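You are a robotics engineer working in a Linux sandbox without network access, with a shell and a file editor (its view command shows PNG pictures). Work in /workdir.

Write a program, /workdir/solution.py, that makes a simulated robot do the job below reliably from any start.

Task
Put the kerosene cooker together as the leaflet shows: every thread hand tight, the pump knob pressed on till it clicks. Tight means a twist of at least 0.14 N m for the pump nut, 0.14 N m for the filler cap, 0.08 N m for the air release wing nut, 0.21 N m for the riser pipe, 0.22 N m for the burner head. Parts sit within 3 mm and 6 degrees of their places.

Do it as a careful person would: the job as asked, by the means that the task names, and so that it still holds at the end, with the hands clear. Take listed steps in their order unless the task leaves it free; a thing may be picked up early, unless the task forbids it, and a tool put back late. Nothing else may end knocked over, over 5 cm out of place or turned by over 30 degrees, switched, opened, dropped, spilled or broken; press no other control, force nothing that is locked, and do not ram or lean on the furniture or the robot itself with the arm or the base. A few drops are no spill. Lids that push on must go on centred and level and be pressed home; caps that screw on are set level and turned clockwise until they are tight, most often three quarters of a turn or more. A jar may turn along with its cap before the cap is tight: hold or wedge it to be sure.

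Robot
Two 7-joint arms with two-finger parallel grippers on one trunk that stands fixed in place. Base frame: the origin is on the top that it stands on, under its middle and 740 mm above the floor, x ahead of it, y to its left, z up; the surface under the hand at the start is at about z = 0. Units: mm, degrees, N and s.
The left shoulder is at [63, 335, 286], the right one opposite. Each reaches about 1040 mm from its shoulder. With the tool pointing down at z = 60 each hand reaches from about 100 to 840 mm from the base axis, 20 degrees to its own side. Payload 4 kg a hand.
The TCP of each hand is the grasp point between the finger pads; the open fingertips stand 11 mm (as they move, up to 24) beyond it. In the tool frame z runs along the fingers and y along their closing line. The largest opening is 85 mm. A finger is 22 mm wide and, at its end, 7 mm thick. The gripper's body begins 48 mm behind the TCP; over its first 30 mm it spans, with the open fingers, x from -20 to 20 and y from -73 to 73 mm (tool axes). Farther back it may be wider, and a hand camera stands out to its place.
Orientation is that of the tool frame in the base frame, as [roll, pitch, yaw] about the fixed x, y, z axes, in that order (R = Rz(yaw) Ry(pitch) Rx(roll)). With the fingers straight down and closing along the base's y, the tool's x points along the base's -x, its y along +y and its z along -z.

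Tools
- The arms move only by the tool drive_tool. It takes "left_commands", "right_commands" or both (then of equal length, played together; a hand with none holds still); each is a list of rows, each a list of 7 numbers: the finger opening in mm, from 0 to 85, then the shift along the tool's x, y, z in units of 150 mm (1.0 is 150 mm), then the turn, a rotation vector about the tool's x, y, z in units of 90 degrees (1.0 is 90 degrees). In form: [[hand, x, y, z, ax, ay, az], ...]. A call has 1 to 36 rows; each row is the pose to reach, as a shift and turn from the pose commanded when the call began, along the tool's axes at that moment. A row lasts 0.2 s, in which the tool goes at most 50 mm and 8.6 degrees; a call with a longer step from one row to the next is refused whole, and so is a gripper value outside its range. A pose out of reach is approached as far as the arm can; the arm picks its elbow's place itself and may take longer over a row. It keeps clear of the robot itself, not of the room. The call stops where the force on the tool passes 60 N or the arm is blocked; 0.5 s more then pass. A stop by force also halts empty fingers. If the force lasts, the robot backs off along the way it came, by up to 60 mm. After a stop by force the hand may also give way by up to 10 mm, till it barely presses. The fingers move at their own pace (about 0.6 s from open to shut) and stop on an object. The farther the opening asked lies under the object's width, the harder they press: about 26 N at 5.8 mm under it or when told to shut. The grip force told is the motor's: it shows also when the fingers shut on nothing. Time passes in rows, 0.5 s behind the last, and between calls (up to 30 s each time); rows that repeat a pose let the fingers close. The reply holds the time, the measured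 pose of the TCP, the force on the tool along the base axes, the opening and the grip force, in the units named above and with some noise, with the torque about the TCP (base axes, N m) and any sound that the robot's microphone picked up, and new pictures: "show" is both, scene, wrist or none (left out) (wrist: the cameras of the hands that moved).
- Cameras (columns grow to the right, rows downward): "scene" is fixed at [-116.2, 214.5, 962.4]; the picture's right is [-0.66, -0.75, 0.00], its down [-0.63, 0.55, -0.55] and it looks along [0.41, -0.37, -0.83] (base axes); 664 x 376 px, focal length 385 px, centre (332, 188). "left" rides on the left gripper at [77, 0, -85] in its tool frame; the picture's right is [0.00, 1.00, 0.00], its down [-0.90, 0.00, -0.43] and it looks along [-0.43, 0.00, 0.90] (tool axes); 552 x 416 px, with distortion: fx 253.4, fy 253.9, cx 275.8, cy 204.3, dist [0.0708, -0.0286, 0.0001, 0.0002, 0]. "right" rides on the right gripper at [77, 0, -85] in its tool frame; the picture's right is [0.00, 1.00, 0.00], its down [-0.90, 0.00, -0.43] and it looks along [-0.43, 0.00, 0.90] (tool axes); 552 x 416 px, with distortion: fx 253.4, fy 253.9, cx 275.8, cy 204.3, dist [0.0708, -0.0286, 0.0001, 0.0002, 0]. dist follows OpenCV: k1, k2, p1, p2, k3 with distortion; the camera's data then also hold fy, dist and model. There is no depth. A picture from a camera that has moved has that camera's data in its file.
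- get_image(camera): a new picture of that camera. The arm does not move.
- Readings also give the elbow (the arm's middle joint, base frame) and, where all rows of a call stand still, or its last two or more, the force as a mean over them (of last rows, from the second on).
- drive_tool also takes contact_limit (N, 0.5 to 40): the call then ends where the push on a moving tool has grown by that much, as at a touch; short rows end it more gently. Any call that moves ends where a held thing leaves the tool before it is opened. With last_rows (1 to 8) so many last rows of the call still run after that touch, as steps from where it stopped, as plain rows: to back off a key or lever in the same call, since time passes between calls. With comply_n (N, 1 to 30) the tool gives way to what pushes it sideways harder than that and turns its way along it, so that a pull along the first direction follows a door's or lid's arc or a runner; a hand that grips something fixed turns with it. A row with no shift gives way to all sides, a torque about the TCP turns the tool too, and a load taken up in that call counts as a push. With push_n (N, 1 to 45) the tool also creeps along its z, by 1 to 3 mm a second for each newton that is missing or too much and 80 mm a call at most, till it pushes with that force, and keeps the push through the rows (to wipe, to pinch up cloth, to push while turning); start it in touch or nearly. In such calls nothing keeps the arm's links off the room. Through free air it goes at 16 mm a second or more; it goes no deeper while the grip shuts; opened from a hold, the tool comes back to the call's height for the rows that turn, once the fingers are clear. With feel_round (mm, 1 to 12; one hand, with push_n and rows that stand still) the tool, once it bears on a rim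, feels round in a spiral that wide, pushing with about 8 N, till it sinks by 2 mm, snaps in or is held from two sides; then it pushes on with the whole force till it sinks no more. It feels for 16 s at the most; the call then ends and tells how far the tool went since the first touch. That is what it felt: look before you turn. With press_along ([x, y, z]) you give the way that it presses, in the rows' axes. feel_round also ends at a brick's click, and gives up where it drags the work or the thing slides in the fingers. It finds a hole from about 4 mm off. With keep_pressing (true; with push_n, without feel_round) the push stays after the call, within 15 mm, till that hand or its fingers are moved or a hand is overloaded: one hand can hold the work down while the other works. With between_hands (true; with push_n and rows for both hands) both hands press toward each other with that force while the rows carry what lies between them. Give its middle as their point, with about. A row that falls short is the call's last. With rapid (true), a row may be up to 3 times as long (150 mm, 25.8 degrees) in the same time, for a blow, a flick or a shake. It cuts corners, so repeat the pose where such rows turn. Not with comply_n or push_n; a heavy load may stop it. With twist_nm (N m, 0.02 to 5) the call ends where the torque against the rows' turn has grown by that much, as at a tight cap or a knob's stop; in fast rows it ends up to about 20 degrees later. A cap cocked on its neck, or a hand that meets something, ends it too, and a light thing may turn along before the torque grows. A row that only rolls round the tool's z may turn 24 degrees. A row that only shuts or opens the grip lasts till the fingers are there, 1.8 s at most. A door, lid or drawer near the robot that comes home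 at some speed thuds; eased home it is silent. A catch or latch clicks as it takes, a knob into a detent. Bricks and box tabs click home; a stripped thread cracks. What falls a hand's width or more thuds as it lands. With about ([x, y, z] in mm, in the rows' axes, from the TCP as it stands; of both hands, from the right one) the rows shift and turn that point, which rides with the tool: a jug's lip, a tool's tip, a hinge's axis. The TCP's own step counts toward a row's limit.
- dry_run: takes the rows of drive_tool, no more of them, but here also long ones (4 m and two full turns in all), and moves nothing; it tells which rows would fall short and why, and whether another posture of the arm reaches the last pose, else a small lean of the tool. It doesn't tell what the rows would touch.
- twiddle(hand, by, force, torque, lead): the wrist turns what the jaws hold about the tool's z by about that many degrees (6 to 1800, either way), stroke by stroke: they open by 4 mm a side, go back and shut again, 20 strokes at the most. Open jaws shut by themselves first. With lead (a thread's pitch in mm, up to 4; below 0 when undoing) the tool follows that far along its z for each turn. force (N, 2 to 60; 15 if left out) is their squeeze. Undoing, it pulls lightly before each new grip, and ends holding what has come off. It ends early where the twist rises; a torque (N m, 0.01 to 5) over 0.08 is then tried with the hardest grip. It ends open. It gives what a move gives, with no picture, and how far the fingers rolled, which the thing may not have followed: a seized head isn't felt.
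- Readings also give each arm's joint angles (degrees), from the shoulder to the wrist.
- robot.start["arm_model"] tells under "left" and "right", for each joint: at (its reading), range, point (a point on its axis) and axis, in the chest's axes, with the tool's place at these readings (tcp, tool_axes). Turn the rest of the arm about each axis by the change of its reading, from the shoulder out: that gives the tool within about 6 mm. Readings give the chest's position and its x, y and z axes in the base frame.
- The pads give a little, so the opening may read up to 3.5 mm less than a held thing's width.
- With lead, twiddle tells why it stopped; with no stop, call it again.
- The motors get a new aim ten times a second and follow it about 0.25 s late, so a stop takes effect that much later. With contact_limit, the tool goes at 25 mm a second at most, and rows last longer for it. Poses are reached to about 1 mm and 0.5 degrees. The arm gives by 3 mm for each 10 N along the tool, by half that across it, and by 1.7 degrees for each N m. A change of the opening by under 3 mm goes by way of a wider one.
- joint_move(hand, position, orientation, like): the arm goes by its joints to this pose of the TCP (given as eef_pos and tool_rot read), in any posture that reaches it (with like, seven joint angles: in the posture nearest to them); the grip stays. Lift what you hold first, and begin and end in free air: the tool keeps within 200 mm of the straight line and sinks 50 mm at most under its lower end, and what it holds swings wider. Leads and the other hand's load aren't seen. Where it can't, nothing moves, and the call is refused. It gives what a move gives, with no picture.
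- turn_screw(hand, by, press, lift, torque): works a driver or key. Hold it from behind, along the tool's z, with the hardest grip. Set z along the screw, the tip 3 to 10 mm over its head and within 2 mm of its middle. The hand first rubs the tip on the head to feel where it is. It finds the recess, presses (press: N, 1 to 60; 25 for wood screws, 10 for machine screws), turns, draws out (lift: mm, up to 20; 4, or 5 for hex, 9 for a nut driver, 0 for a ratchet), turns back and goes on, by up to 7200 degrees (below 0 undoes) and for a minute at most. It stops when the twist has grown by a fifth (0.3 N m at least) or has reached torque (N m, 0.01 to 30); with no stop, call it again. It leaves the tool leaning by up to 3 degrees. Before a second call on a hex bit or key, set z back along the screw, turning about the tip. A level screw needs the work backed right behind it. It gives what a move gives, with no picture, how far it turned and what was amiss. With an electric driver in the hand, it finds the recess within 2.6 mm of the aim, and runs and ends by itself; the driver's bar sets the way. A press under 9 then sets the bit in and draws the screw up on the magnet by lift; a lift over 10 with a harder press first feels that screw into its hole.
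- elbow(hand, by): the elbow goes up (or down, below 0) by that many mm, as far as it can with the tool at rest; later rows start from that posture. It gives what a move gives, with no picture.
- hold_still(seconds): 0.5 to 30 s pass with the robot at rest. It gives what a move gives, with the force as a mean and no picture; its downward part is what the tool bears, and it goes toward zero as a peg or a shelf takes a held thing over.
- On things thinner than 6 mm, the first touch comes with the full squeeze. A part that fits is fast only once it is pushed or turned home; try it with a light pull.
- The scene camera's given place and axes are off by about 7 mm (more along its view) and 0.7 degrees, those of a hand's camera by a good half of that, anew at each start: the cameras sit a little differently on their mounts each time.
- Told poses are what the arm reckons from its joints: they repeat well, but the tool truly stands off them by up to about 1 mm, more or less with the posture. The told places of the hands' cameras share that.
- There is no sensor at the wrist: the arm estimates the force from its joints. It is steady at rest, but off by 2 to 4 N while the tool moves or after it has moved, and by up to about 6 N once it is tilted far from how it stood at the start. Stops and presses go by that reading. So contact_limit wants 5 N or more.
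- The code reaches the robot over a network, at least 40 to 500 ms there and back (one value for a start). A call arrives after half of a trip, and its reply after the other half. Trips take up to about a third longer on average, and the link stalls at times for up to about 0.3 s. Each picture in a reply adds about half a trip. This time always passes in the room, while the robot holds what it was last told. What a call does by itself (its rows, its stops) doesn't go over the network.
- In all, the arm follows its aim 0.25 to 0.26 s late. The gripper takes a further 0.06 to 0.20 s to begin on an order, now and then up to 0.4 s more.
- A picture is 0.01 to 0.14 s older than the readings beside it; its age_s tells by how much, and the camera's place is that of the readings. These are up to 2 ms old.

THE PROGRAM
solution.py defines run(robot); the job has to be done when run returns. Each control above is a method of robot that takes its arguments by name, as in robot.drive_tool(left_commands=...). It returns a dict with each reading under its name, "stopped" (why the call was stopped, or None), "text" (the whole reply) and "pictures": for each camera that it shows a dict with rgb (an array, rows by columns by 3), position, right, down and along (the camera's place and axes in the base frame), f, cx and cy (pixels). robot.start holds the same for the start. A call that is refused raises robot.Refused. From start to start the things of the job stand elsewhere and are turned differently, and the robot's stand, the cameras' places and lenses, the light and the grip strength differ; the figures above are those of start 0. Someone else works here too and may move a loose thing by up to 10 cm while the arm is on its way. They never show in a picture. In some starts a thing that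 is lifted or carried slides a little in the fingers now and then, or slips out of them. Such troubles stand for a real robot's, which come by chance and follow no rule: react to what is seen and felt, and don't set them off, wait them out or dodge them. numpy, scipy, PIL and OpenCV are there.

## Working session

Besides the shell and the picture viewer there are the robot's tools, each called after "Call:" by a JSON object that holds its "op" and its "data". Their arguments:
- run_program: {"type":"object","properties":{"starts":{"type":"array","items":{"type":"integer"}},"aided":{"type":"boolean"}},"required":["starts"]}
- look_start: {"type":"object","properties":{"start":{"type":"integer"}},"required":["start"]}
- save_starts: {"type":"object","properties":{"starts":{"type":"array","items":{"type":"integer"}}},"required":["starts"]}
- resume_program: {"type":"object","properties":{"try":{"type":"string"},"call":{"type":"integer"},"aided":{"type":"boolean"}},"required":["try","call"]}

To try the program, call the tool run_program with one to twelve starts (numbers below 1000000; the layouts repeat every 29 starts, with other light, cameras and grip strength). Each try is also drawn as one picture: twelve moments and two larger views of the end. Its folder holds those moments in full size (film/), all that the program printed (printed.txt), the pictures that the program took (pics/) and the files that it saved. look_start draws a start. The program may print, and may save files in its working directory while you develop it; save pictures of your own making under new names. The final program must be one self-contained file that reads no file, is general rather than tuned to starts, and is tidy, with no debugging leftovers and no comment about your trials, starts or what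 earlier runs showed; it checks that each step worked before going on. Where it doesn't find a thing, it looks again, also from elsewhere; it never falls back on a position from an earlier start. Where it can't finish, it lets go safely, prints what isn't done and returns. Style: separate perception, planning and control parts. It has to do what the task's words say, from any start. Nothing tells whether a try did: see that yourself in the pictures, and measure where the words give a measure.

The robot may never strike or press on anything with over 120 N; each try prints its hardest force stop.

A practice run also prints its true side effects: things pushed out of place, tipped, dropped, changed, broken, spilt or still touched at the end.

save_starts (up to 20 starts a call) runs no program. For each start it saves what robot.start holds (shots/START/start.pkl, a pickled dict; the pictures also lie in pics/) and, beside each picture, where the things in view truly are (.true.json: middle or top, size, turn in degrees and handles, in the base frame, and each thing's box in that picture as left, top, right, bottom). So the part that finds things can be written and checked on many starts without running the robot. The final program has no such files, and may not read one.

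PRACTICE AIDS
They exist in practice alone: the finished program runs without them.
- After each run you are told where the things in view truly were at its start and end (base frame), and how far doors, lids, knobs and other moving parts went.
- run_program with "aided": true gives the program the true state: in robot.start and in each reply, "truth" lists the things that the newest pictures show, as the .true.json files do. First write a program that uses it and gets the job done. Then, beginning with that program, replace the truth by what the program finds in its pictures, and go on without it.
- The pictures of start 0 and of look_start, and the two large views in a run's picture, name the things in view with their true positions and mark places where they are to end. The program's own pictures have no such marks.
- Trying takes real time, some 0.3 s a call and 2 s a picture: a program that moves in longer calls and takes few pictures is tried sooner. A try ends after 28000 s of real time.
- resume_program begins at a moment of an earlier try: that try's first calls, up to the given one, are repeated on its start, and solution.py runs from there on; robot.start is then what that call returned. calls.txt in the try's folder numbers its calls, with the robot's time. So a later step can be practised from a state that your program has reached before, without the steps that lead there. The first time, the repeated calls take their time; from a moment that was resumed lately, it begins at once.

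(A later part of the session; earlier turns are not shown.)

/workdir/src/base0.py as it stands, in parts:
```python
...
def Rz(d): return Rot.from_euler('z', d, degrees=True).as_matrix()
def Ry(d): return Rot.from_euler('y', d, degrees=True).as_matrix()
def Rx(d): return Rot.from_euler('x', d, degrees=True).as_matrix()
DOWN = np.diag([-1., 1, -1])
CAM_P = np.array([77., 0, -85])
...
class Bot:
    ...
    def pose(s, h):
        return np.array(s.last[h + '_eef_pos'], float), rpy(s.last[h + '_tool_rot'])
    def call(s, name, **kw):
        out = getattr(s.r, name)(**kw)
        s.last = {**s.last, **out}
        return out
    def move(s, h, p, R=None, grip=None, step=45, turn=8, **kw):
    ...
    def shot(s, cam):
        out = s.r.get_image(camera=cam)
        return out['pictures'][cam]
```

Call:
{"op": "run_program", "data": {"starts": [17]}}

```text
start 17: the program ran to its end; ended at 14 s after 15 calls; force stops 0; side effects: none; picture: runs/004_start17/film.png
truly, at the start (base frame, mm): cooker tank middle [321.0, 0.0, 57.0], turned -90.0 degrees; pump plunger middle [251.0, 184.0, 46.0], turned -91.0 degrees; priming dish middle [482.0, -436.0, 7.0], turned 177.0 degrees; inner burner cap middle [196.0, -153.0, 13.0], turned 83.0 degrees; outer burner cap middle [101.0, 64.0, 15.0], turned 42.0 degrees; cooker leg middle [256.0, 392.0, 106.0], turned -91.0 degrees; cooker leg middle [255.0, 340.0, 106.0], turned -91.0 degrees; cooker leg middle [254.0, 288.0, 106.0], turned -91.0 degrees; cooker leg middle [253.0, 236.0, 106.0], turned -91.0 degrees; pan support middle [425.0, 253.0, 11.0], turned -8.0 degrees; pump nut middle [375.0, -303.0, 16.0], turned 131.0 degrees; pump knob middle [172.0, -287.0, 13.0], turned 52.0 degrees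; filler cap middle [475.0, -144.0, 17.0], turned 119.0 degrees; air release wing nut middle [446.0, -298.0, 22.0], turned 51.0 degrees; riser pipe middle [484.0, -373.0, 40.0], turned -149.0 degrees; cooker leaflet middle [712.0, 30.0, 133.0], turned -89.0 degrees
truly, at the end (base frame, mm): cooker tank middle [321.0, 0.0, 57.0], turned -90.0 degrees; pump plunger middle [251.0, 184.0, 46.0], turned -91.0 degrees; fibre washer middle [255.0, -150.0, 18.0], turned -92.0 degrees; priming dish middle [482.0, -436.0, 7.0], turned 177.0 degrees; inner burner cap middle [196.0, -153.0, 13.0], turned 83.0 degrees; outer burner cap middle [101.0, 64.0, 15.0], turned 42.0 degrees; cooker leg middle [256.0, 392.0, 106.0], turned -91.0 degrees; cooker leg middle [255.0, 340.0, 106.0], turned -91.0 degrees; cooker leg middle [254.0, 288.0, 106.0], turned -91.0 degrees; cooker leg middle [253.0, 236.0, 106.0], turned -91.0 degrees; pan support middle [425.0, 253.0, 11.0], turned -8.0 degrees; pump nut middle [375.0, -303.0, 16.0], turned 131.0 degrees; pump knob middle [172.0, -287.0, 13.0], turned 52.0 degrees; filler cap middle [475.0, -144.0, 17.0], turned 119.0 degrees; air release wing nut middle [446.0, -298.0, 22.0], turned 51.0 degrees; riser pipe middle [484.0, -373.0, 40.0], turned -149.0 degrees
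tion: [0.0, -0.2, 285.9]
chest axes: [[1.0, 0.0, 0.0], [0.0, 1.0, 0.0], [0.0, 0.0, 1.0]]
[591.49445996  30.         205.5732164 ]
time_s: 12.3
left_eef_pos: [591.3, 30.1, 207.1]
left_tool_rot: [-179.9, 24.4, -180.0]
left_ft_force: [2.0, -0.2, -1.0]
left_wrist_torque: [-0.02, 0.2, 0.03]
left_width: 85.3
left_gripper_force: 0.0
left_joint angles: [22.1, 35.0, -23.4, 85.5, 39.1, 48.5, 117.4]
left_elbow: [283.8, 245.0, 632.1]
right_eef_pos: [299.9, -450.0, 350.4]
right_tool_rot: [180.0, 0.1, 179.9]
right_ft_force: [3.3, -1.0, 0.8]
right_wrist_torque: [0.12, 0.49, 0.07]
right_width: 85.3
right_gripper_force: 0.1
right_joint angles: [-98.6, 35.9, -117.3, 102.7, 31.5, 94.8, 159.1]
right_elbow: [8.9, -566.9, 630.2]
left joints allow a turn about the tool's z of: [70.0, -360.0]
chest position: [0.0, -0.2, 285.9]
chest axes: [[1.0, 0.0, 0.0], [0.0, 1.0, 0.0], [0.0, 0.0, 1.0]]
[591.49445996 140.         205.5732164 ]
time_s: 13.7
left_eef_pos: [591.3, 140.0, 205.6]
left_tool_rot: [-179.9, 24.3, -180.0]
left_ft_force: [1.5, -1.4, -0.4]
left_wrist_torque: [0.26, 0.18, -0.08]
left_width: 85.3
left_gripper_force: 0.0
left_joint angles: [7.6, 28.7, -25.5, 97.2, 37.4, 40.0, 126.4]
left_elbow: [259.2, 309.0, 655.9]
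right_eef_pos: [299.9, -450.0, 350.4]
right_tool_rot: [180.0, 0.1, 180.0]
right_ft_force: [2.5, -0.6, 0.6]
right_wrist_torque: [-0.04, 0.37, 0.04]
right_width: 85.3
right_gripper_force: 0.0
right_joint angles: [-98.6, 35.9, -117.3, 102.7, 31.5, 94.8, 159.1]
right_elbow: [8.9, -566.9, 630.2]
left joints allow a turn about the tool's z of: [70.0, -360.0]
chest position: [0.0, -0.2, 285.9]
chest axes: [[1.0, 0.0, 0.0], [0.0, 1.0, 0.0], [0.0, 0.0, 1.0]]
{'stopped': None, 'time_s': 13.7, 'left_eef_pos': [591.3, 140.0, 205.6], 'left_tool_rot': [-179.9, 24.3, -180.0], 'left_ft_force': [1.5, -1.4, -0.4], 'left_wrist_torque': [0.26, 0.18, -0.08], 'left_width': 85.3, 'left_gripper_force': 0.0, 'left_joint angles': [7.6, 28.7, -25.5, 97.2, 37.4, 40.0, 126.4], 'left_elbow': [259.2, 309.0, 655.9], 'right_eef_pos': [299.9, -450.0, 350.4], 'right_tool_rot': [180.0, 0.1, 180.0], 'right_ft_force': [2.5, -0.6, 0.6], 'right_wrist_torque': [-0.04, 0.37, 0.04], 'right_width': 85.3, 'right_gripper_force': 0.0, 'right_joint angles': [-98.6, 35.9, -117.3, 102.7, 31.5, 94.8, 159.1], 'right_elbow': [8.9, -566.9, 630.2], "left joints allow a turn about the tool's z of": [70.0, -360.0], 'chest position': [0.0, -0.2, 285.9], 'chest axes': [[1.0, 0.0, 0.0], [0.0, 1.0, 0.0], [0.0, 0.0, 1.0]]}
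```

View /workdir/runs/003_start17/pics/000_scene.png

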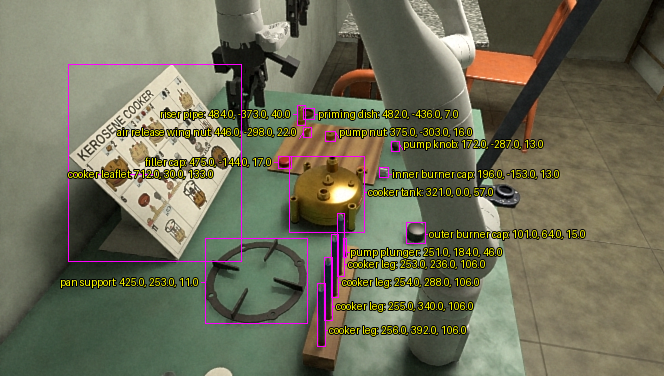

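```bash
cd /workdir && ls runs/004_start17 runs/004_start17/pics; cat runs/004_start17/calls.txt | head; python3 -c "
import cv2, numpy as np,glob
f=sorted(glob.glob('runs/004_start17/pics/*left.png'))
ims=[cv2.rotate(cv2.imread(x),cv2.ROTATE_180) for x in f]
cv2.imwrite('tmp/a.png',cv2.resize(ims[1],None,fx=3,fy=3,interpolation=cv2.INTER_CUBIC))
cv2.imwrite('tmp/b.png',cv2.resize(np.vstack([np.hstack(ims[2:5]),np.hstack(ims[5:8][::-1])]),None,fx=1.2,fy=1.2,interpolation=cv2.INTER_CUBIC))
"
```

```text
runs/004_start17:
calls.txt
film
film.png
pics
printed.txt
solution.py

runs/004_start17/pics:
000_left.json
000_left.png
000_right.json
000_right.png
000_scene.json
000_scene.png
003_left.json
003_left.png
006_left.json
006_left.png
008_left.json
008_left.png
010_left.json
010_left.png
013_left.json
013_left.png
015_left.json
015_left.png
017_left.json
017_left.png
1 1.7 s drive_tool
2 3.1 s drive_tool
3 3.2 s get_image
4 5.4 s drive_tool
5 5.5 s get_image
6 7.5 s drive_tool
7 7.6 s get_image
8 9.1 s drive_tool
9 9.2 s get_image
10 11.0 s drive_tool
```

View /workdir/tmp/b.png

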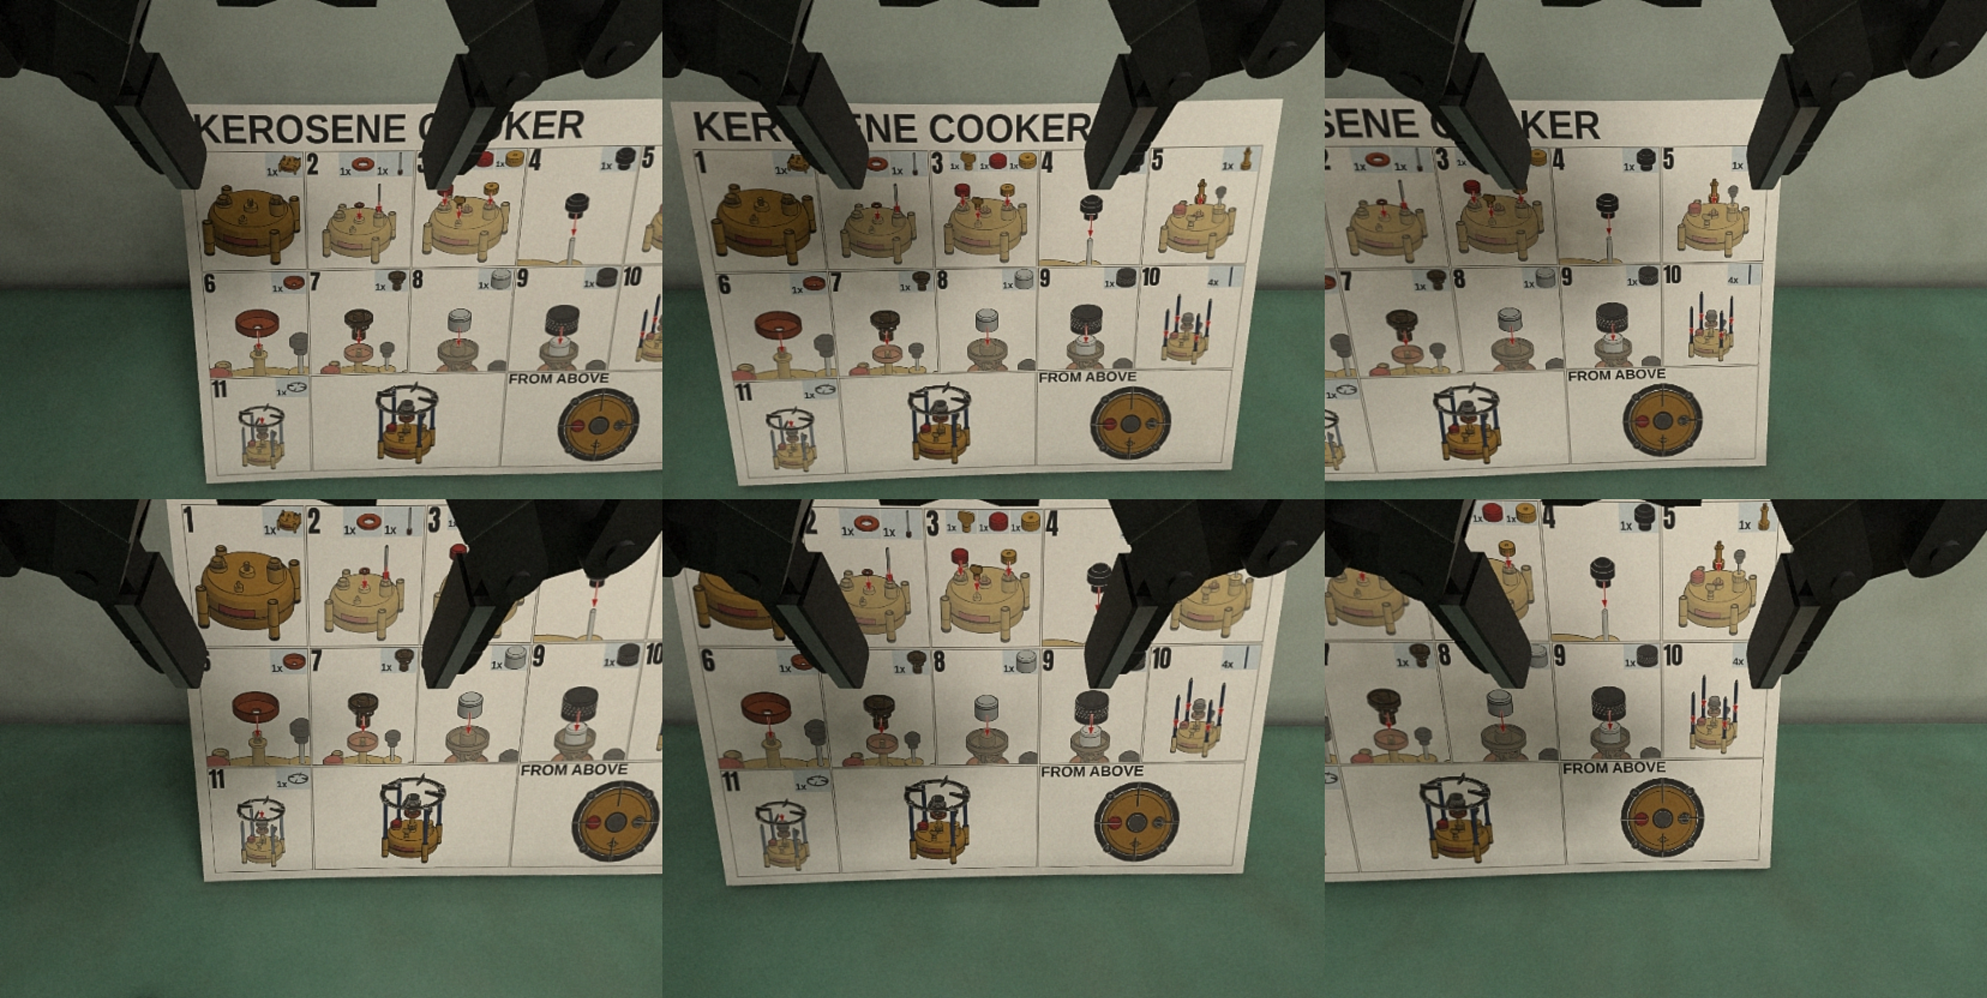

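```bash
cd /workdir && cat > e2.py <<'E'
def run(robot):
    b = Bot(robot)
    T = {}
    def upd(o):
        for t in o.get('truth', []) if not isinstance(o.get('truth'), dict) else o['truth'].get('things', []):
            T[t['name']] = t
    print(type(robot.start['truth']), str(robot.start['truth'])[:300])
    b.move('right', [300, -450, 350])
    # tank
    c = np.array([321., 0, 90])
    for yaw, d, z in [(0, 77, 200), (0, 77, 150), (0, 0, 160), (-60, -20, 160), (-120, -20, 160), (-180, 0, 160), (60, 0, 160)]:
        R = Rz(yaw) @ DOWN
        p = c - R[:, 0] * d; p[2] = z
        b.move('left', [*b.pose('left')[0][:2], 260])
        b.move('left', [*p[:2], 260], R)
        if yaw in (0, -180, -60):
            o = b.move('left', p, R)
        b.shot('left')
    b.move('left', [450, 100, 330], DOWN)
    # pan support
    for p in ([502, 253, 150], [425, 253, 100], [502, 330, 40], [430, 180, 40]):
        b.move('left', [*p[:2], 250], DOWN)
        b.move('left', p); b.shot('left')
        b.move('left', [*p[:2], 250], DOWN)
    # legs from the front side
    for p in ([331, 288, 230], [251, 288, 240], [328, 184, 100]):
        b.move('left', [*p[:2], 260], DOWN)
        b.move('left', p); b.shot('left')
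        b.move('left', [*p[:2], 260], DOWN)
    b.move('left', [450, 300, 330], DOWN)
    parts = dict(washer=(255,-150,18), dish=(482,-436,7), inner=(196,-153,13), nut=(375,-303,16), knob=(172,-287,13), filler=(475,-144,17), wing=(446,-298,22), riser=(484,-373,40))
    b.move('right', [400, -400, 300], Rz(-30) @ DOWN)
    for n, c in parts.items():
        if n in ('knob','inner'): continue
        for d, z in ((77, 85), (0, 85), (-60, 85)):
            p = [c[0] + d, c[1], z]
            if n == 'washer': p[2] = 130
            b.move('right', [*p[:2], 140], DOWN)
            b.move('right', p); b.shot('right')
            b.move('right', [*p[:2], 140], DOWN)
E
cat src/base0.py e2.py > solution.py
```

```text
(no output)
```

Call:
{"op": "run_program", "data": {"starts": [17], "aided": true}}

```text
start 17: the program ran to its end; ended at 135 s after 130 calls; force stops 0; side effects: none; picture: runs/005_start17/film.png
truly, at the start (base frame, mm): cooker tank middle [321.0, 0.0, 57.0], turned -90.0 degrees; pump plunger middle [251.0, 184.0, 46.0], turned -91.0 degrees; priming dish middle [482.0, -436.0, 7.0], turned 177.0 degrees; inner burner cap middle [196.0, -153.0, 13.0], turned 83.0 degrees; outer burner cap middle [101.0, 64.0, 15.0], turned 42.0 degrees; cooker leg middle [256.0, 392.0, 106.0], turned -91.0 degrees; cooker leg middle [255.0, 340.0, 106.0], turned -91.0 degrees; cooker leg middle [254.0, 288.0, 106.0], turned -91.0 degrees; cooker leg middle [253.0, 236.0, 106.0], turned -91.0 degrees; pan support middle [425.0, 253.0, 11.0], turned -8.0 degrees; pump nut middle [375.0, -303.0, 16.0], turned 131.0 degrees; pump knob middle [172.0, -287.0, 13.0], turned 52.0 degrees; filler cap middle [475.0, -144.0, 17.0], turned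 119.0 degrees; air release wing nut middle [446.0, -298.0, 22.0], turned 51.0 degrees; riser pipe middle [484.0, -373.0, 40.0], turned -149.0 degrees; cooker leaflet middle [712.0, 30.0, 133.0], turned -89.0 degrees
truly, at the end (base frame, mm): cooker tank middle [321.0, 0.0, 57.0], turned -90.0 degrees; pump plunger middle [251.0, 184.0, 46.0], turned -91.0 degrees; priming dish middle [482.0, -436.0, 7.0], turned 177.0 degrees; cooker leg middle [256.0, 392.0, 106.0], turned -91.0 degrees; cooker leg middle [255.0, 340.0, 106.0], turned -91.0 degrees; cooker leg middle [254.0, 288.0, 106.0], turned -91.0 degrees; cooker leg middle [253.0, 236.0, 106.0], turned -91.0 degrees; pan support middle [425.0, 253.0, 11.0], turned -8.0 degrees; pump nut middle [332.0, -238.0, 16.0], turned 133.0 degrees; pump knob middle [172.0, -287.0, 13.0], turned 52.0 degrees; filler cap middle [475.0, -144.0, 17.0], turned 119.0 degrees; air release wing nut middle [446.0, -298.0, 22.0], turned 51.0 degrees; riser pipe middle [484.0, -373.0, 40.0], turned -149.0 degrees; burner head middle [141.0, -425.0, 26.0], turned 112.0 degrees; parts board middle [362.0, -242.0, 8.0], turned -92.0 degrees; rod holder middle [254.0, 288.0, 20.0], turned -91.0 degrees
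<class 'list'> [{'name': 'cooker tank', 'centre': [321.0, 0.0, 57.0], 'size': [170.0, 170.0, 113.0], 'yaw': -90.0, 'tilt': 0, 'foot_top_z': [0.0, 113.0]}, {'name': 'pump plunger', 'centre': [251.0, 184.0, 46.0], 'size': [15.0, 15.0, 80.0], 'yaw': -91.0, 'tilt': 0, 'foot_top_z': [6.0, 86.0]}, {'name': 'priming dish
```

```bash
cd /workdir && cat > mont.py <<'E'
import sys,cv2,numpy as np,glob
def mont(ims,cols,out,scale=1.0):
    h=max(i.shape[0] for i in ims); w=max(i.shape[1] for i in ims)
    rows=(len(ims)+cols-1)//cols
    M=np.zeros((rows*h,cols*w,3),np.uint8)
    for k,i in enumerate(ims):
        M[k//cols*h:k//cols*h+i.shape[0],k%cols*w:k%cols*w+i.shape[1]]=i
    if scale!=1: M=cv2.resize(M,None,fx=scale,fy=scale,interpolation=cv2.INTER_CUBIC if scale>1 else cv2.INTER_AREA)
    cv2.imwrite(out,M)
def load(f,g=0.8):
    im=cv2.imread(f); im=(255*(im/255.)**g).astype(np.uint8)
    cv2.putText(im,f.split('/')[-1][:-4],(3,12),0,0.45,(0,255,255),1); return im
if __name__=='__main__':
    out,cols,scale=sys.argv[1],int(sys.argv[2]),float(sys.argv[3])
    mont([load(f) for f in sys.argv[4:]],cols,out,scale)
E
ls runs/005_start17/pics/*.png | xargs -n1 basename | tr '\n' ' '; python3 mont.py tmp/a.png 3 1.1 $(ls runs/005_start17/pics/*left.png | sed -n 2,7p);  python3 mont.py tmp/b.png 3 1.1 $(ls runs/005_start17/pics/*left.png | sed -n 9,15p)
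```

```text
000_left.png 000_right.png 000_scene.png 006_left.png 010_left.png 015_left.png 020_left.png 023_left.png 028_left.png 032_left.png 037_left.png 042_left.png 047_left.png 052_left.png 056_left.png 061_left.png 066_left.png 073_right.png 077_right.png 082_right.png 087_right.png 091_right.png 096_right.png 100_right.png 105_right.png 110_right.png 115_right.png 119_right.png 124_right.png 128_right.png 133_right.png 137_right.png 142_right.png 146_right.png 151_right.png 
```

View /workdir/tmp/a.png

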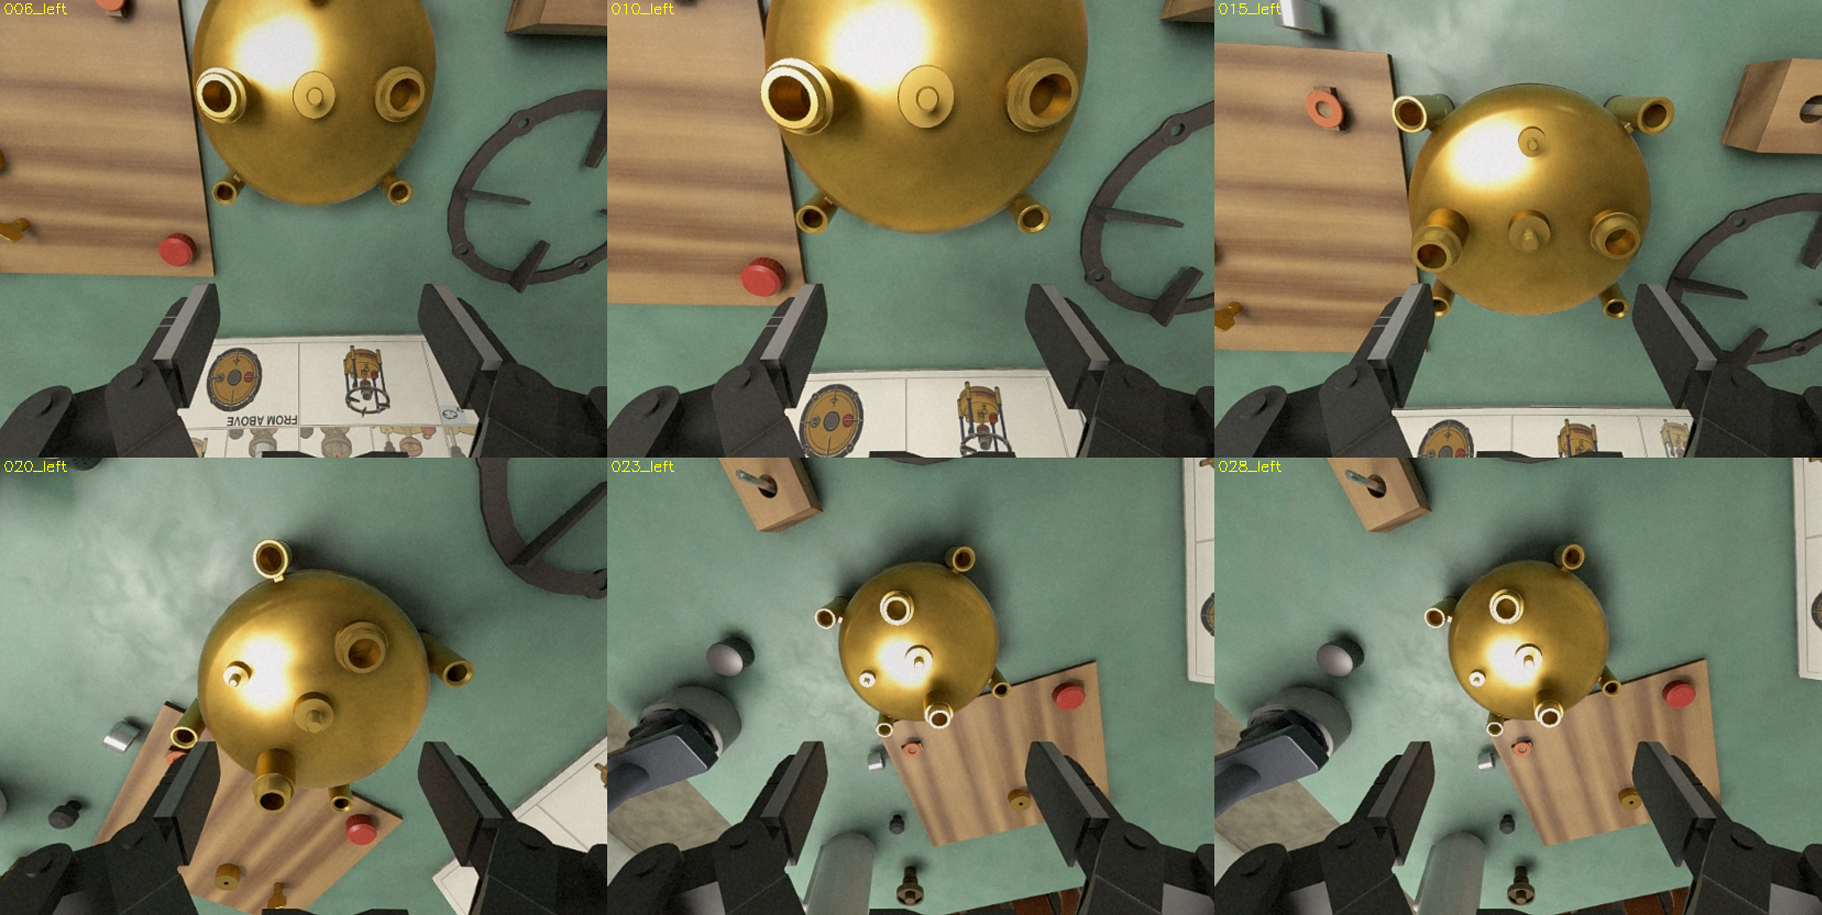

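View /workdir/tmp/b.png

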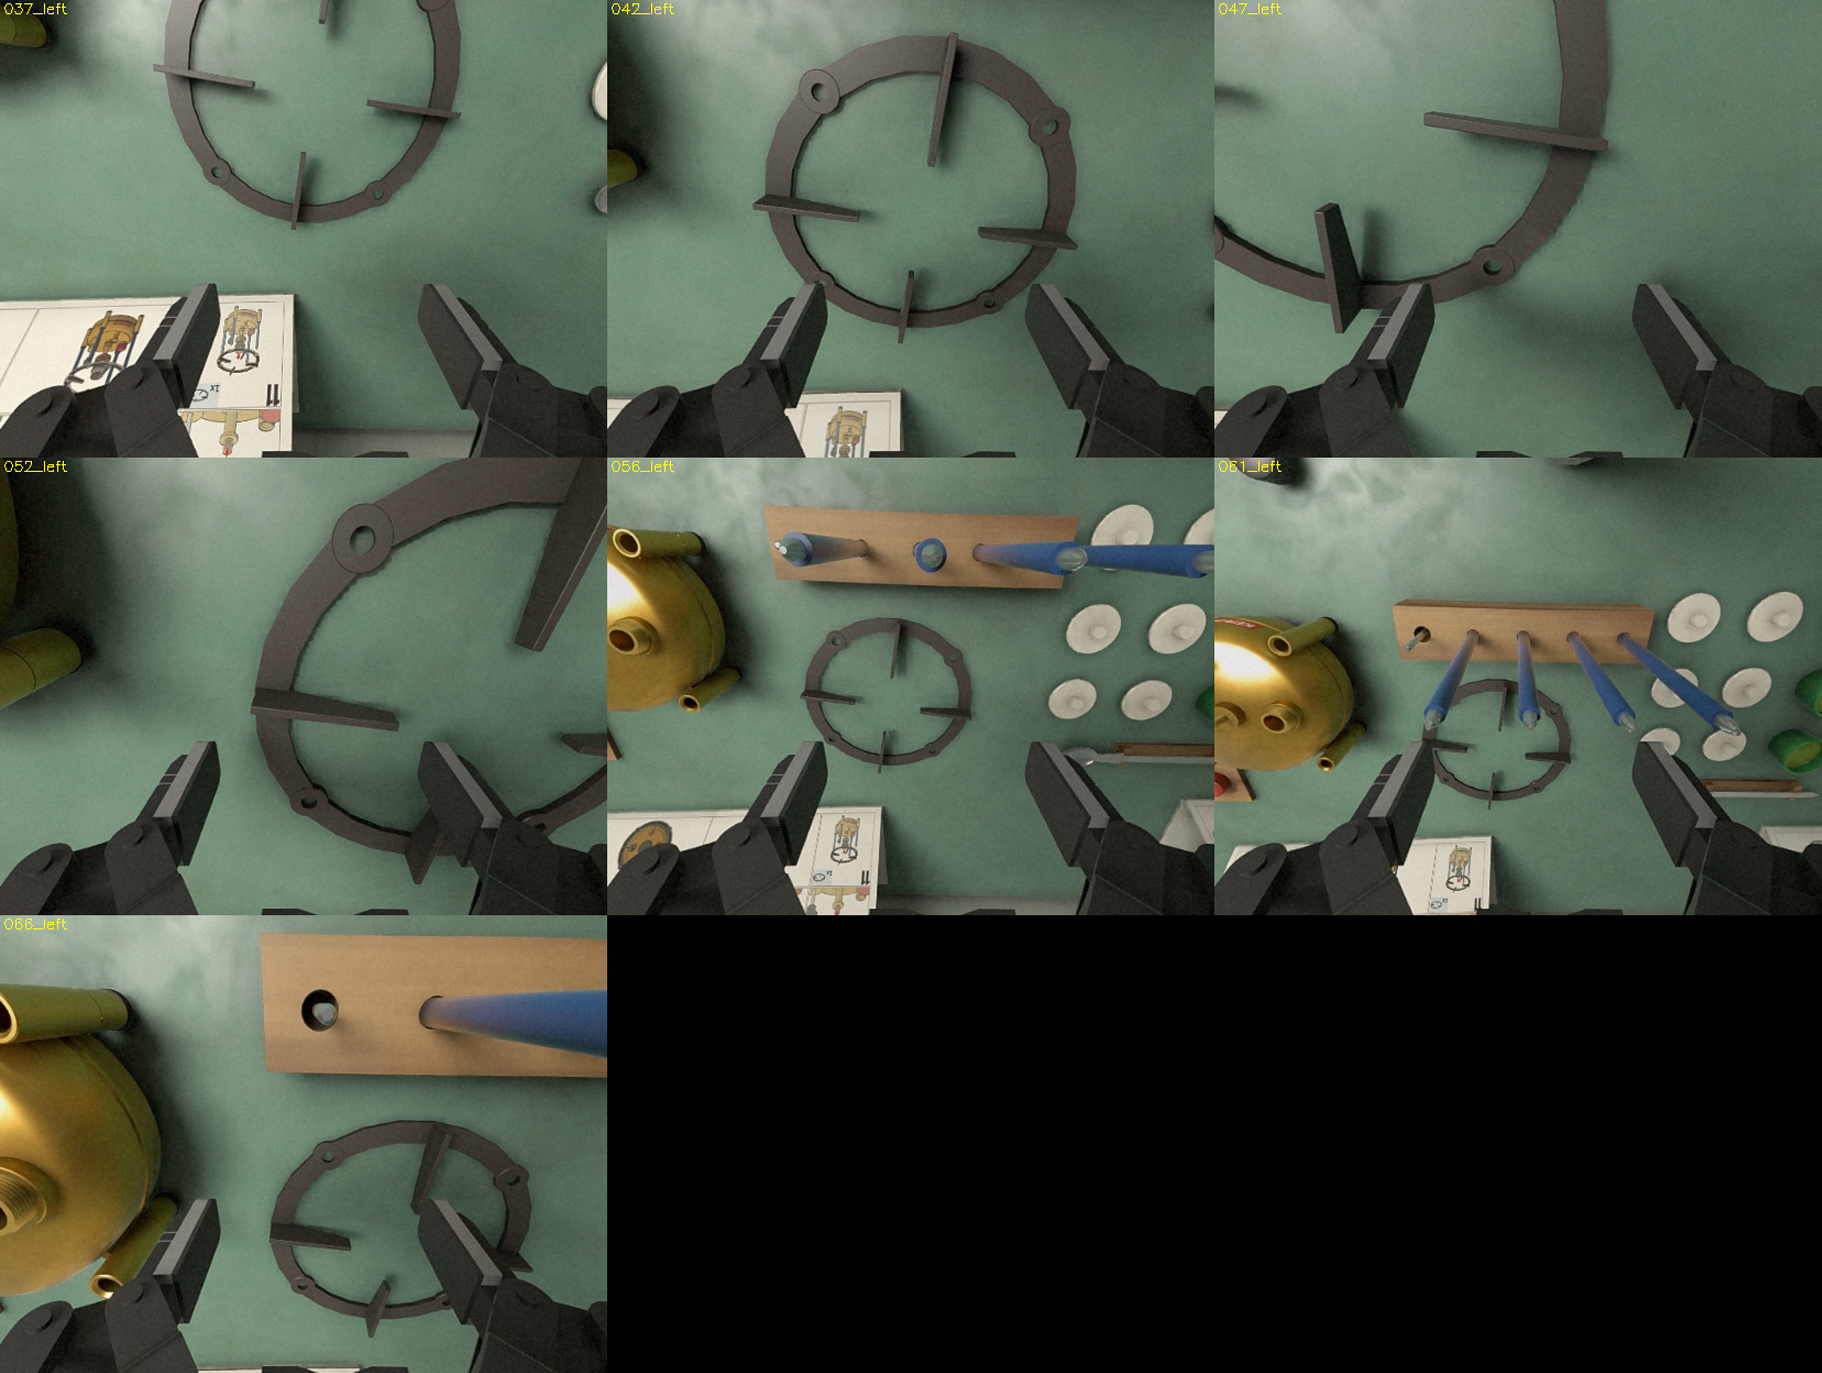

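```bash
cd /workdir && cat > cam.py <<'E'
import json,numpy as np,cv2
def load(f):
    j=json.load(open(f[:-4]+'.json')); j['rgb']=cv2.imread(f)[:,:,::-1].copy(); return j
def proj(j,P):
    P=np.atleast_2d(P).astype(float)
    R=np.array([j['right'],j['down'],j['along']]); q=(P-j['position'])@R.T
    x=q[:,:2]/q[:,2:]
    if 'dist' in j:
        r2=(x**2).sum(1,keepdims=True); d=j['dist']; x=x*(1+d[0]*r2+d[1]*r2**2)
    return x*[j['f'],j.get('fy',j['f'])]+[j['cx'],j['cy']]
def crop(j,P,half=45,z=4,g=0.75):
    u=proj(j,P)[0]
    M=np.array([[z,0,-(u[0]-half)*z],[0,z,-(u[1]-half)*z]])
    im=cv2.warpAffine(j['rgb'][:,:,::-1],M,(2*half*z,2*half*z),flags=cv2.INTER_CUBIC)
    return (255*(im/255.)**g).astype(np.uint8)
E
python3 -c "
from cam import *; from mont import mont; import glob
f=sorted(glob.glob('runs/005_start17/pics/*right.png'))[1:]
P=[(255,-150,18),(482,-436,7),(375,-303,16),(475,-144,17),(446,-298,22),(484,-373,40)]
ims=[crop(load(x),P[k//3],50,3) for k,x in enumerate(f)]
ims=[ims[3*i+j] for j in range(3) for i in range(6)]
mont(ims,6,'tmp/a.png')
"
```

```text
(no output)
```

View /workdir/tmp/a.png

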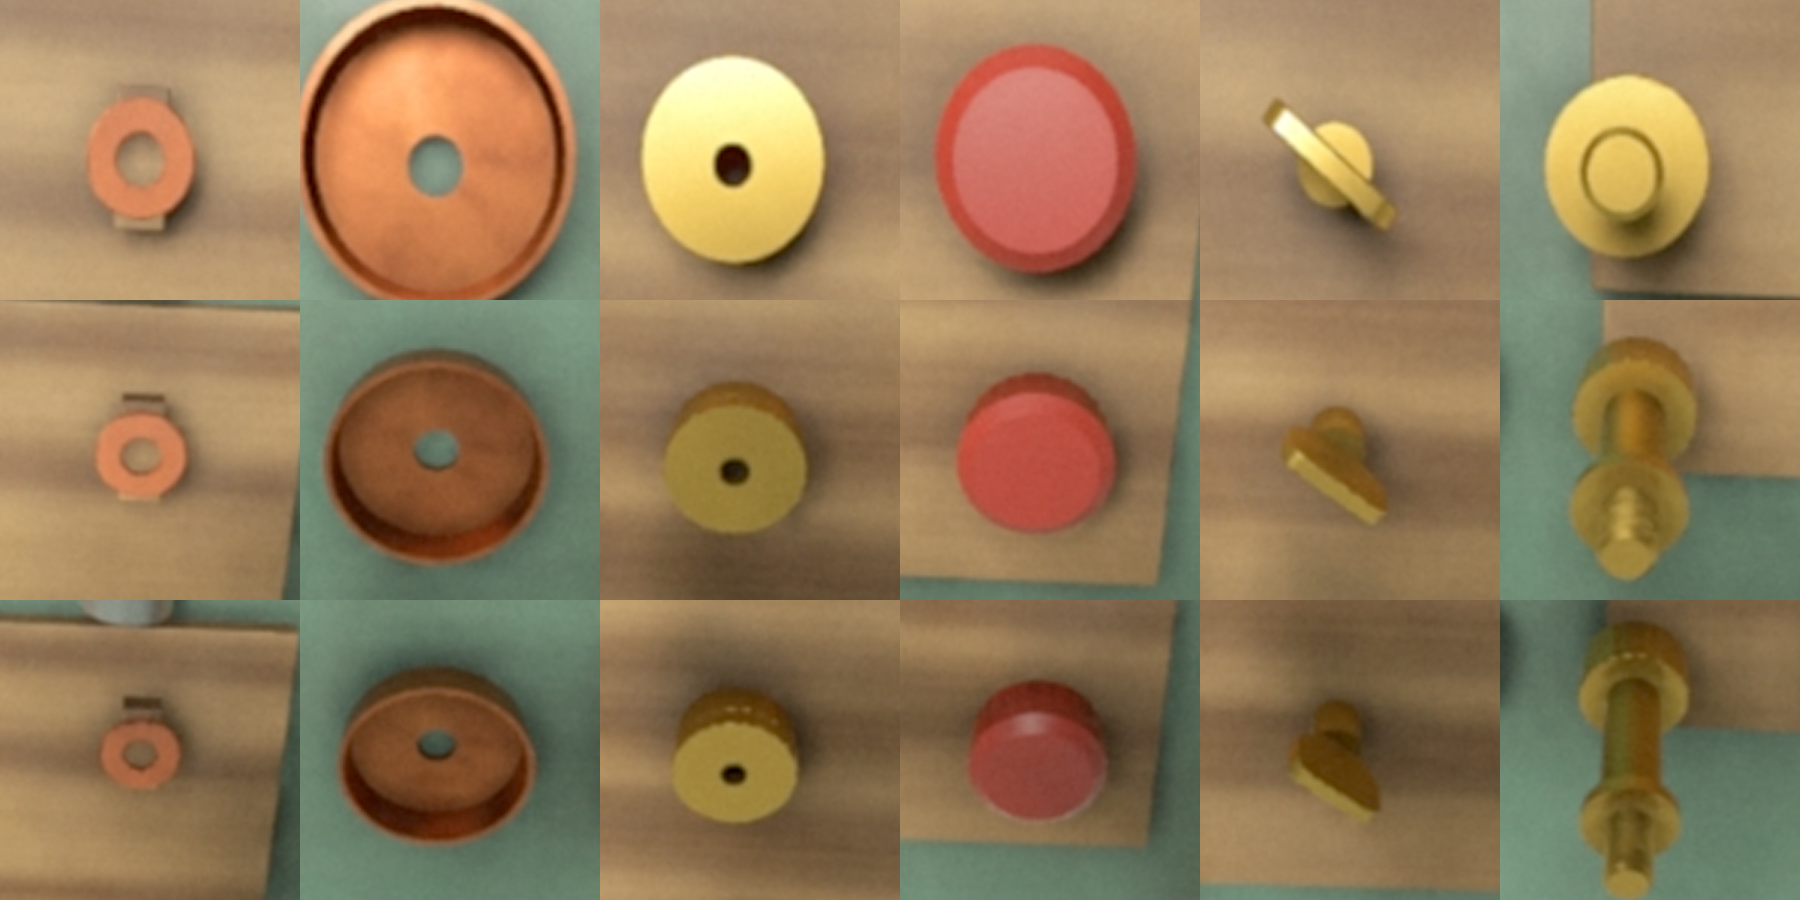

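```bash
cd /workdir && cat > e3.py <<'E'
def ext(w): return 24.3 - 57.15 * (1 - math.cos(math.asin((w / 2 - 5) / 57.15)))
def run(robot):
    b = Bot(robot)
    def truth(name):
        for cam in ('right','scene','left'):
            for t in robot.get_image(camera=cam)['truth']:
                if t['name'] == name: return t
    def still(h, g, n=4):
        b.grip[h] = g
        return b.call('drive_tool', **{h + '_commands': [[g, 0, 0, 0, 0, 0, 0]] * n})
    def brief(o, h='right'): print(o['time_s'], o[h+'_eef_pos'], o[h+'_tool_rot'], o[h+'_width'], o[h+'_gripper_force'], o[h+'_ft_force'], o[h+'_joint angles'], o['stopped'])
    S = np.array([420., -130, 330])
    # left camera: horizontal tool pointing -y, camera on top
    RL = np.c_[[0, 0, 1.], [-1, 0, 0], [0, -1, 0]]
    print(np.linalg.det(RL))
    o = b.move('left', [420, 150, 300], RL); brief(o, 'left')
    parts = [('priming dish',(379,-308,15),52,7), ('outer burner cap',(290,-424,15),42,10), ('pump nut',(441,-186,16),32,7), ('pump knob',(377,-426,13),26,8), ('filler cap',(478,-112,17),35,7), ('burner head',(467,-260,34),50,7), ('air release wing nut',(221,-19,14),3,8), ('riser pipe',(213,-412,32),9,8),('inner burner cap',(82,-75,11),27,8)]
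    for name, c, w, depth in parts:
        b.move('right', [max(c[0],300), c[1], 200], DOWN, grip=min(85, w + 20))
        t = truth(name)
        print(name, t)
        if t is None: t = dict(centre=c, foot_top_z=[0, 2*c[2]], yaw=0)
        yaw = 0
        if 'wing' in name: yaw = t['yaw']
        if 'inner' in name: yaw = 0
        R = Rz(yaw) @ DOWN
        p = np.array([*t['centre'][:2], t['foot_top_z'][1] - depth + ext(w)])
        if 'riser' in name:
            R = Rz(-28) @ Ry(12) @ DOWN
            p = np.array([*t['centre'][:2], t['foot_top_z'][1] - depth]) - R[:, 2] * ext(w)
        b.move('right', p + [0, 0, 60], R); b.shot('right')
        b.move('right', p, step=15); o = b.move('right', p); brief(o)
        o = still('right', 0); brief(o)
        b.move('right', p + [0, 0, 60], step=15); b.shot('right')
        b.move('right', [p[0], p[1], 330])
        R2 = Rz(90) @ Rz(-yaw) @ R if 'riser' not in name else Rz(118) @ R
        o = b.move('right', S, R2); o = b.move('right', S, R2); brief(o)
        mid = S + R2[:, 2] * (ext(w) - depth) - [0, 0, (t['foot_top_z'][1] - t['foot_top_z'][0]) / 2]
        for el in (0, -45):
            Rl = Rx(el) @ RL
            eye = mid - Rl[:, 2] * 85
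            b.move('left', eye - Rl @ CAM_P + [0, 60, -30], Rl)
            b.move('left', eye - Rl @ CAM_P, Rl); o = b.move('left', eye - Rl @ CAM_P, Rl); brief(o, 'left')
            b.shot('left'); print('MID', name, list(mid))
            b.move('left', eye - Rl @ CAM_P + [0, 60, -30], Rl)
        b.move('left', [420, 150, 300], RL)
        b.move('right', [p[0], p[1], 330], R)
        b.move('right', p + [0, 0, 30]); b.move('right', p + [0,0,.5], step=10)
        still('right', min(85, w + 20)); b.move('right', p + [0, 0, 160])
E
cat src/base0.py e3.py > solution.py
```

```text
(no output)
```

Call:
{"op": "run_program", "data": {"starts": [20], "aided": true}}

```text
start 20: the program ran to its end; ended at 332 s after 253 calls; force stops 0; side effects: pressed on tiffin table with the arm or base; picture: runs/006_start20/film.png
truly, at the start (base frame, mm): cooker tank middle [398.0, 37.0, 57.0], turned 16.0 degrees; fibre washer middle [219.0, -137.0, 18.0], turned -90.0 degrees; priming dish middle [379.0, -308.0, 15.0], turned -29.0 degrees; inner burner cap middle [82.0, -75.0, 11.0], turned -95.0 degrees; outer burner cap middle [290.0, -424.0, 15.0], turned -101.0 degrees; cooker leg middle [199.0, 404.0, 106.0], turned -80.0 degrees; cooker leg middle [208.0, 353.0, 106.0], turned -80.0 degrees; cooker leg middle [218.0, 301.0, 106.0], turned -80.0 degrees; cooker leg middle [227.0, 250.0, 106.0], turned -80.0 degrees; pan support middle [428.0, 315.0, 11.0], turned 103.0 degrees; pump nut middle [441.0, -186.0, 16.0], turned -28.0 degrees; pump knob middle [377.0, -426.0, 13.0], turned -27.0 degrees; filler cap middle [478.0, -112.0, 17.0], turned -4.0 degrees; air release wing nut middle [221.0, -19.0, 14.0], turned -18.0 degrees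; riser pipe middle [213.0, -412.0, 32.0], turned -160.0 degrees; burner head middle [467.0, -260.0, 34.0], turned -84.0 degrees
truly, at the end (base frame, mm): cooker tank middle [416.0, 33.0, 57.0], turned 9.0 degrees; pump plunger middle [241.0, 160.0, 46.0], turned -82.0 degrees; fibre washer middle [219.0, -137.0, 18.0], turned -90.0 degrees; priming dish middle [428.0, -299.0, 15.0], turned -34.0 degrees; inner burner cap middle [83.0, -73.0, 11.0], turned -95.0 degrees; outer burner cap middle [291.0, -424.0, 15.0], turned -101.0 degrees; cooker leg middle [229.0, 210.0, 106.0], turned -74.0 degrees; pan support middle [428.0, 315.0, 11.0], turned 103.0 degrees; pump nut middle [441.0, -186.0, 16.0], turned -28.0 degrees; pump knob middle [376.0, -426.0, 13.0], turned -28.0 degrees; filler cap middle [477.0, -112.0, 17.0], turned -5.0 degrees; air release wing nut middle [221.0, -19.0, 14.0], turned -18.0 degrees; riser pipe middle [214.0, -411.0, 32.0], turned -161.0 degrees; burner head middle [466.0, -260.0, 34.0], turned -82.0 degrees; cooker leaflet middle [682.0, 177.0, 133.0], turned -91.0 degrees; parts board middle [330.0, -225.0, 8.0], turned -90.0 degrees
eft hand): the arm was blocked (upper arm on something outside); the commanded pose is now the measured one
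stopped stopped in row 2 (left hand): the arm was blocked (hand on something outside); the commanded pose is now the measured one
stopped stopped in row 2 (left hand): the arm was blocked (upper arm on something outside); the commanded pose is now the measured one
281.2 [429.1, -105.9, 210.4] [-10.4, -65.5, 101.5] 85.1 0.1 [-2.7, -4.8, 1.9] [-24.1, 121.2, -81.7, 105.2, -42.7, 24.0, 168.1] stopped in row 2 (left hand): the arm was blocked (upper arm on something outside); the commanded pose is now the measured one
MID riser pipe [np.float64(420.0), np.float64(-133.3885058016472), np.float64(282.5583335794281)]
stopped stopped in row 2 (left hand): the arm was blocked (upper arm on something outside); the commanded pose is now the measured one
inner burner cap {'name': 'inner burner cap', 'centre': [82.0, -75.0, 11.0], 'size': [27.0, 27.0, 21.0], 'yaw': -95.0, 'tilt': 0, 'foot_top_z': [0.0, 21.0]}
300.5 [81.5, -74.7, 36.5] [179.6, 0.1, 179.9] 47.7 0.0 [2.2, 0.5, 0.0] [57.3, 34.7, -37.3, 140.7, 64.8, 22.5, 27.7] None
302.2 [81.6, -74.4, 37.4] [179.5, 0.1, 179.9] 26.8 23.7 [-0.4, 0.7, 0.6] [57.1, 34.5, -37.6, 140.7, 64.5, 22.6, 28.0] None
309.6 [409.5, -126.6, 328.6] [-179.8, 0.2, -92.5] 26.8 23.8 [0.0, -0.6, 0.5] [-9.1, 62.1, -119.4, 86.4, 60.5, 117.4, 175.4] None
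313.9 [419.8, -130.1, 226.5] [-37.4, -90.0, 127.5] 85.1 0.1 [-2.8, -3.2, 0.3] [-21.5, 104.1, -89.6, 115.6, -45.0, -6.8, 148.1] None
MID inner burner cap [np.float64(420.0), np.float64(-130.0), np.float64(303.83564341691573)]
stopped stopped in row 5 (left hand): the arm was blocked (upper arm on something outside); the commanded pose is now the measured one
stopped stopped in row 2 (left hand): the arm was blocked (upper arm on something outside); the commanded pose is now the measured one
stopped stopped in row 2 (left hand): the arm was blocked (upper arm on something outside); the commanded pose is now the measured one
319.2 [429.0, -112.1, 226.4] [-8.0, -61.7, 97.7] 85.1 0.0 [-2.5, 2.4, -1.1] [-21.5, 122.1, -83.7, 102.6, -40.4, 27.9, 165.0] stopped in row 2 (left hand): the arm was blocked (upper arm on something outside); the commanded pose is now the measured one
MID inner burner cap [np.float64(420.0), np.float64(-130.0), np.float64(303.83564341691573)]
stopped stopped in row 2 (left hand): the arm was blocked (upper arm on something outside); the commanded pose is now the measured one
```

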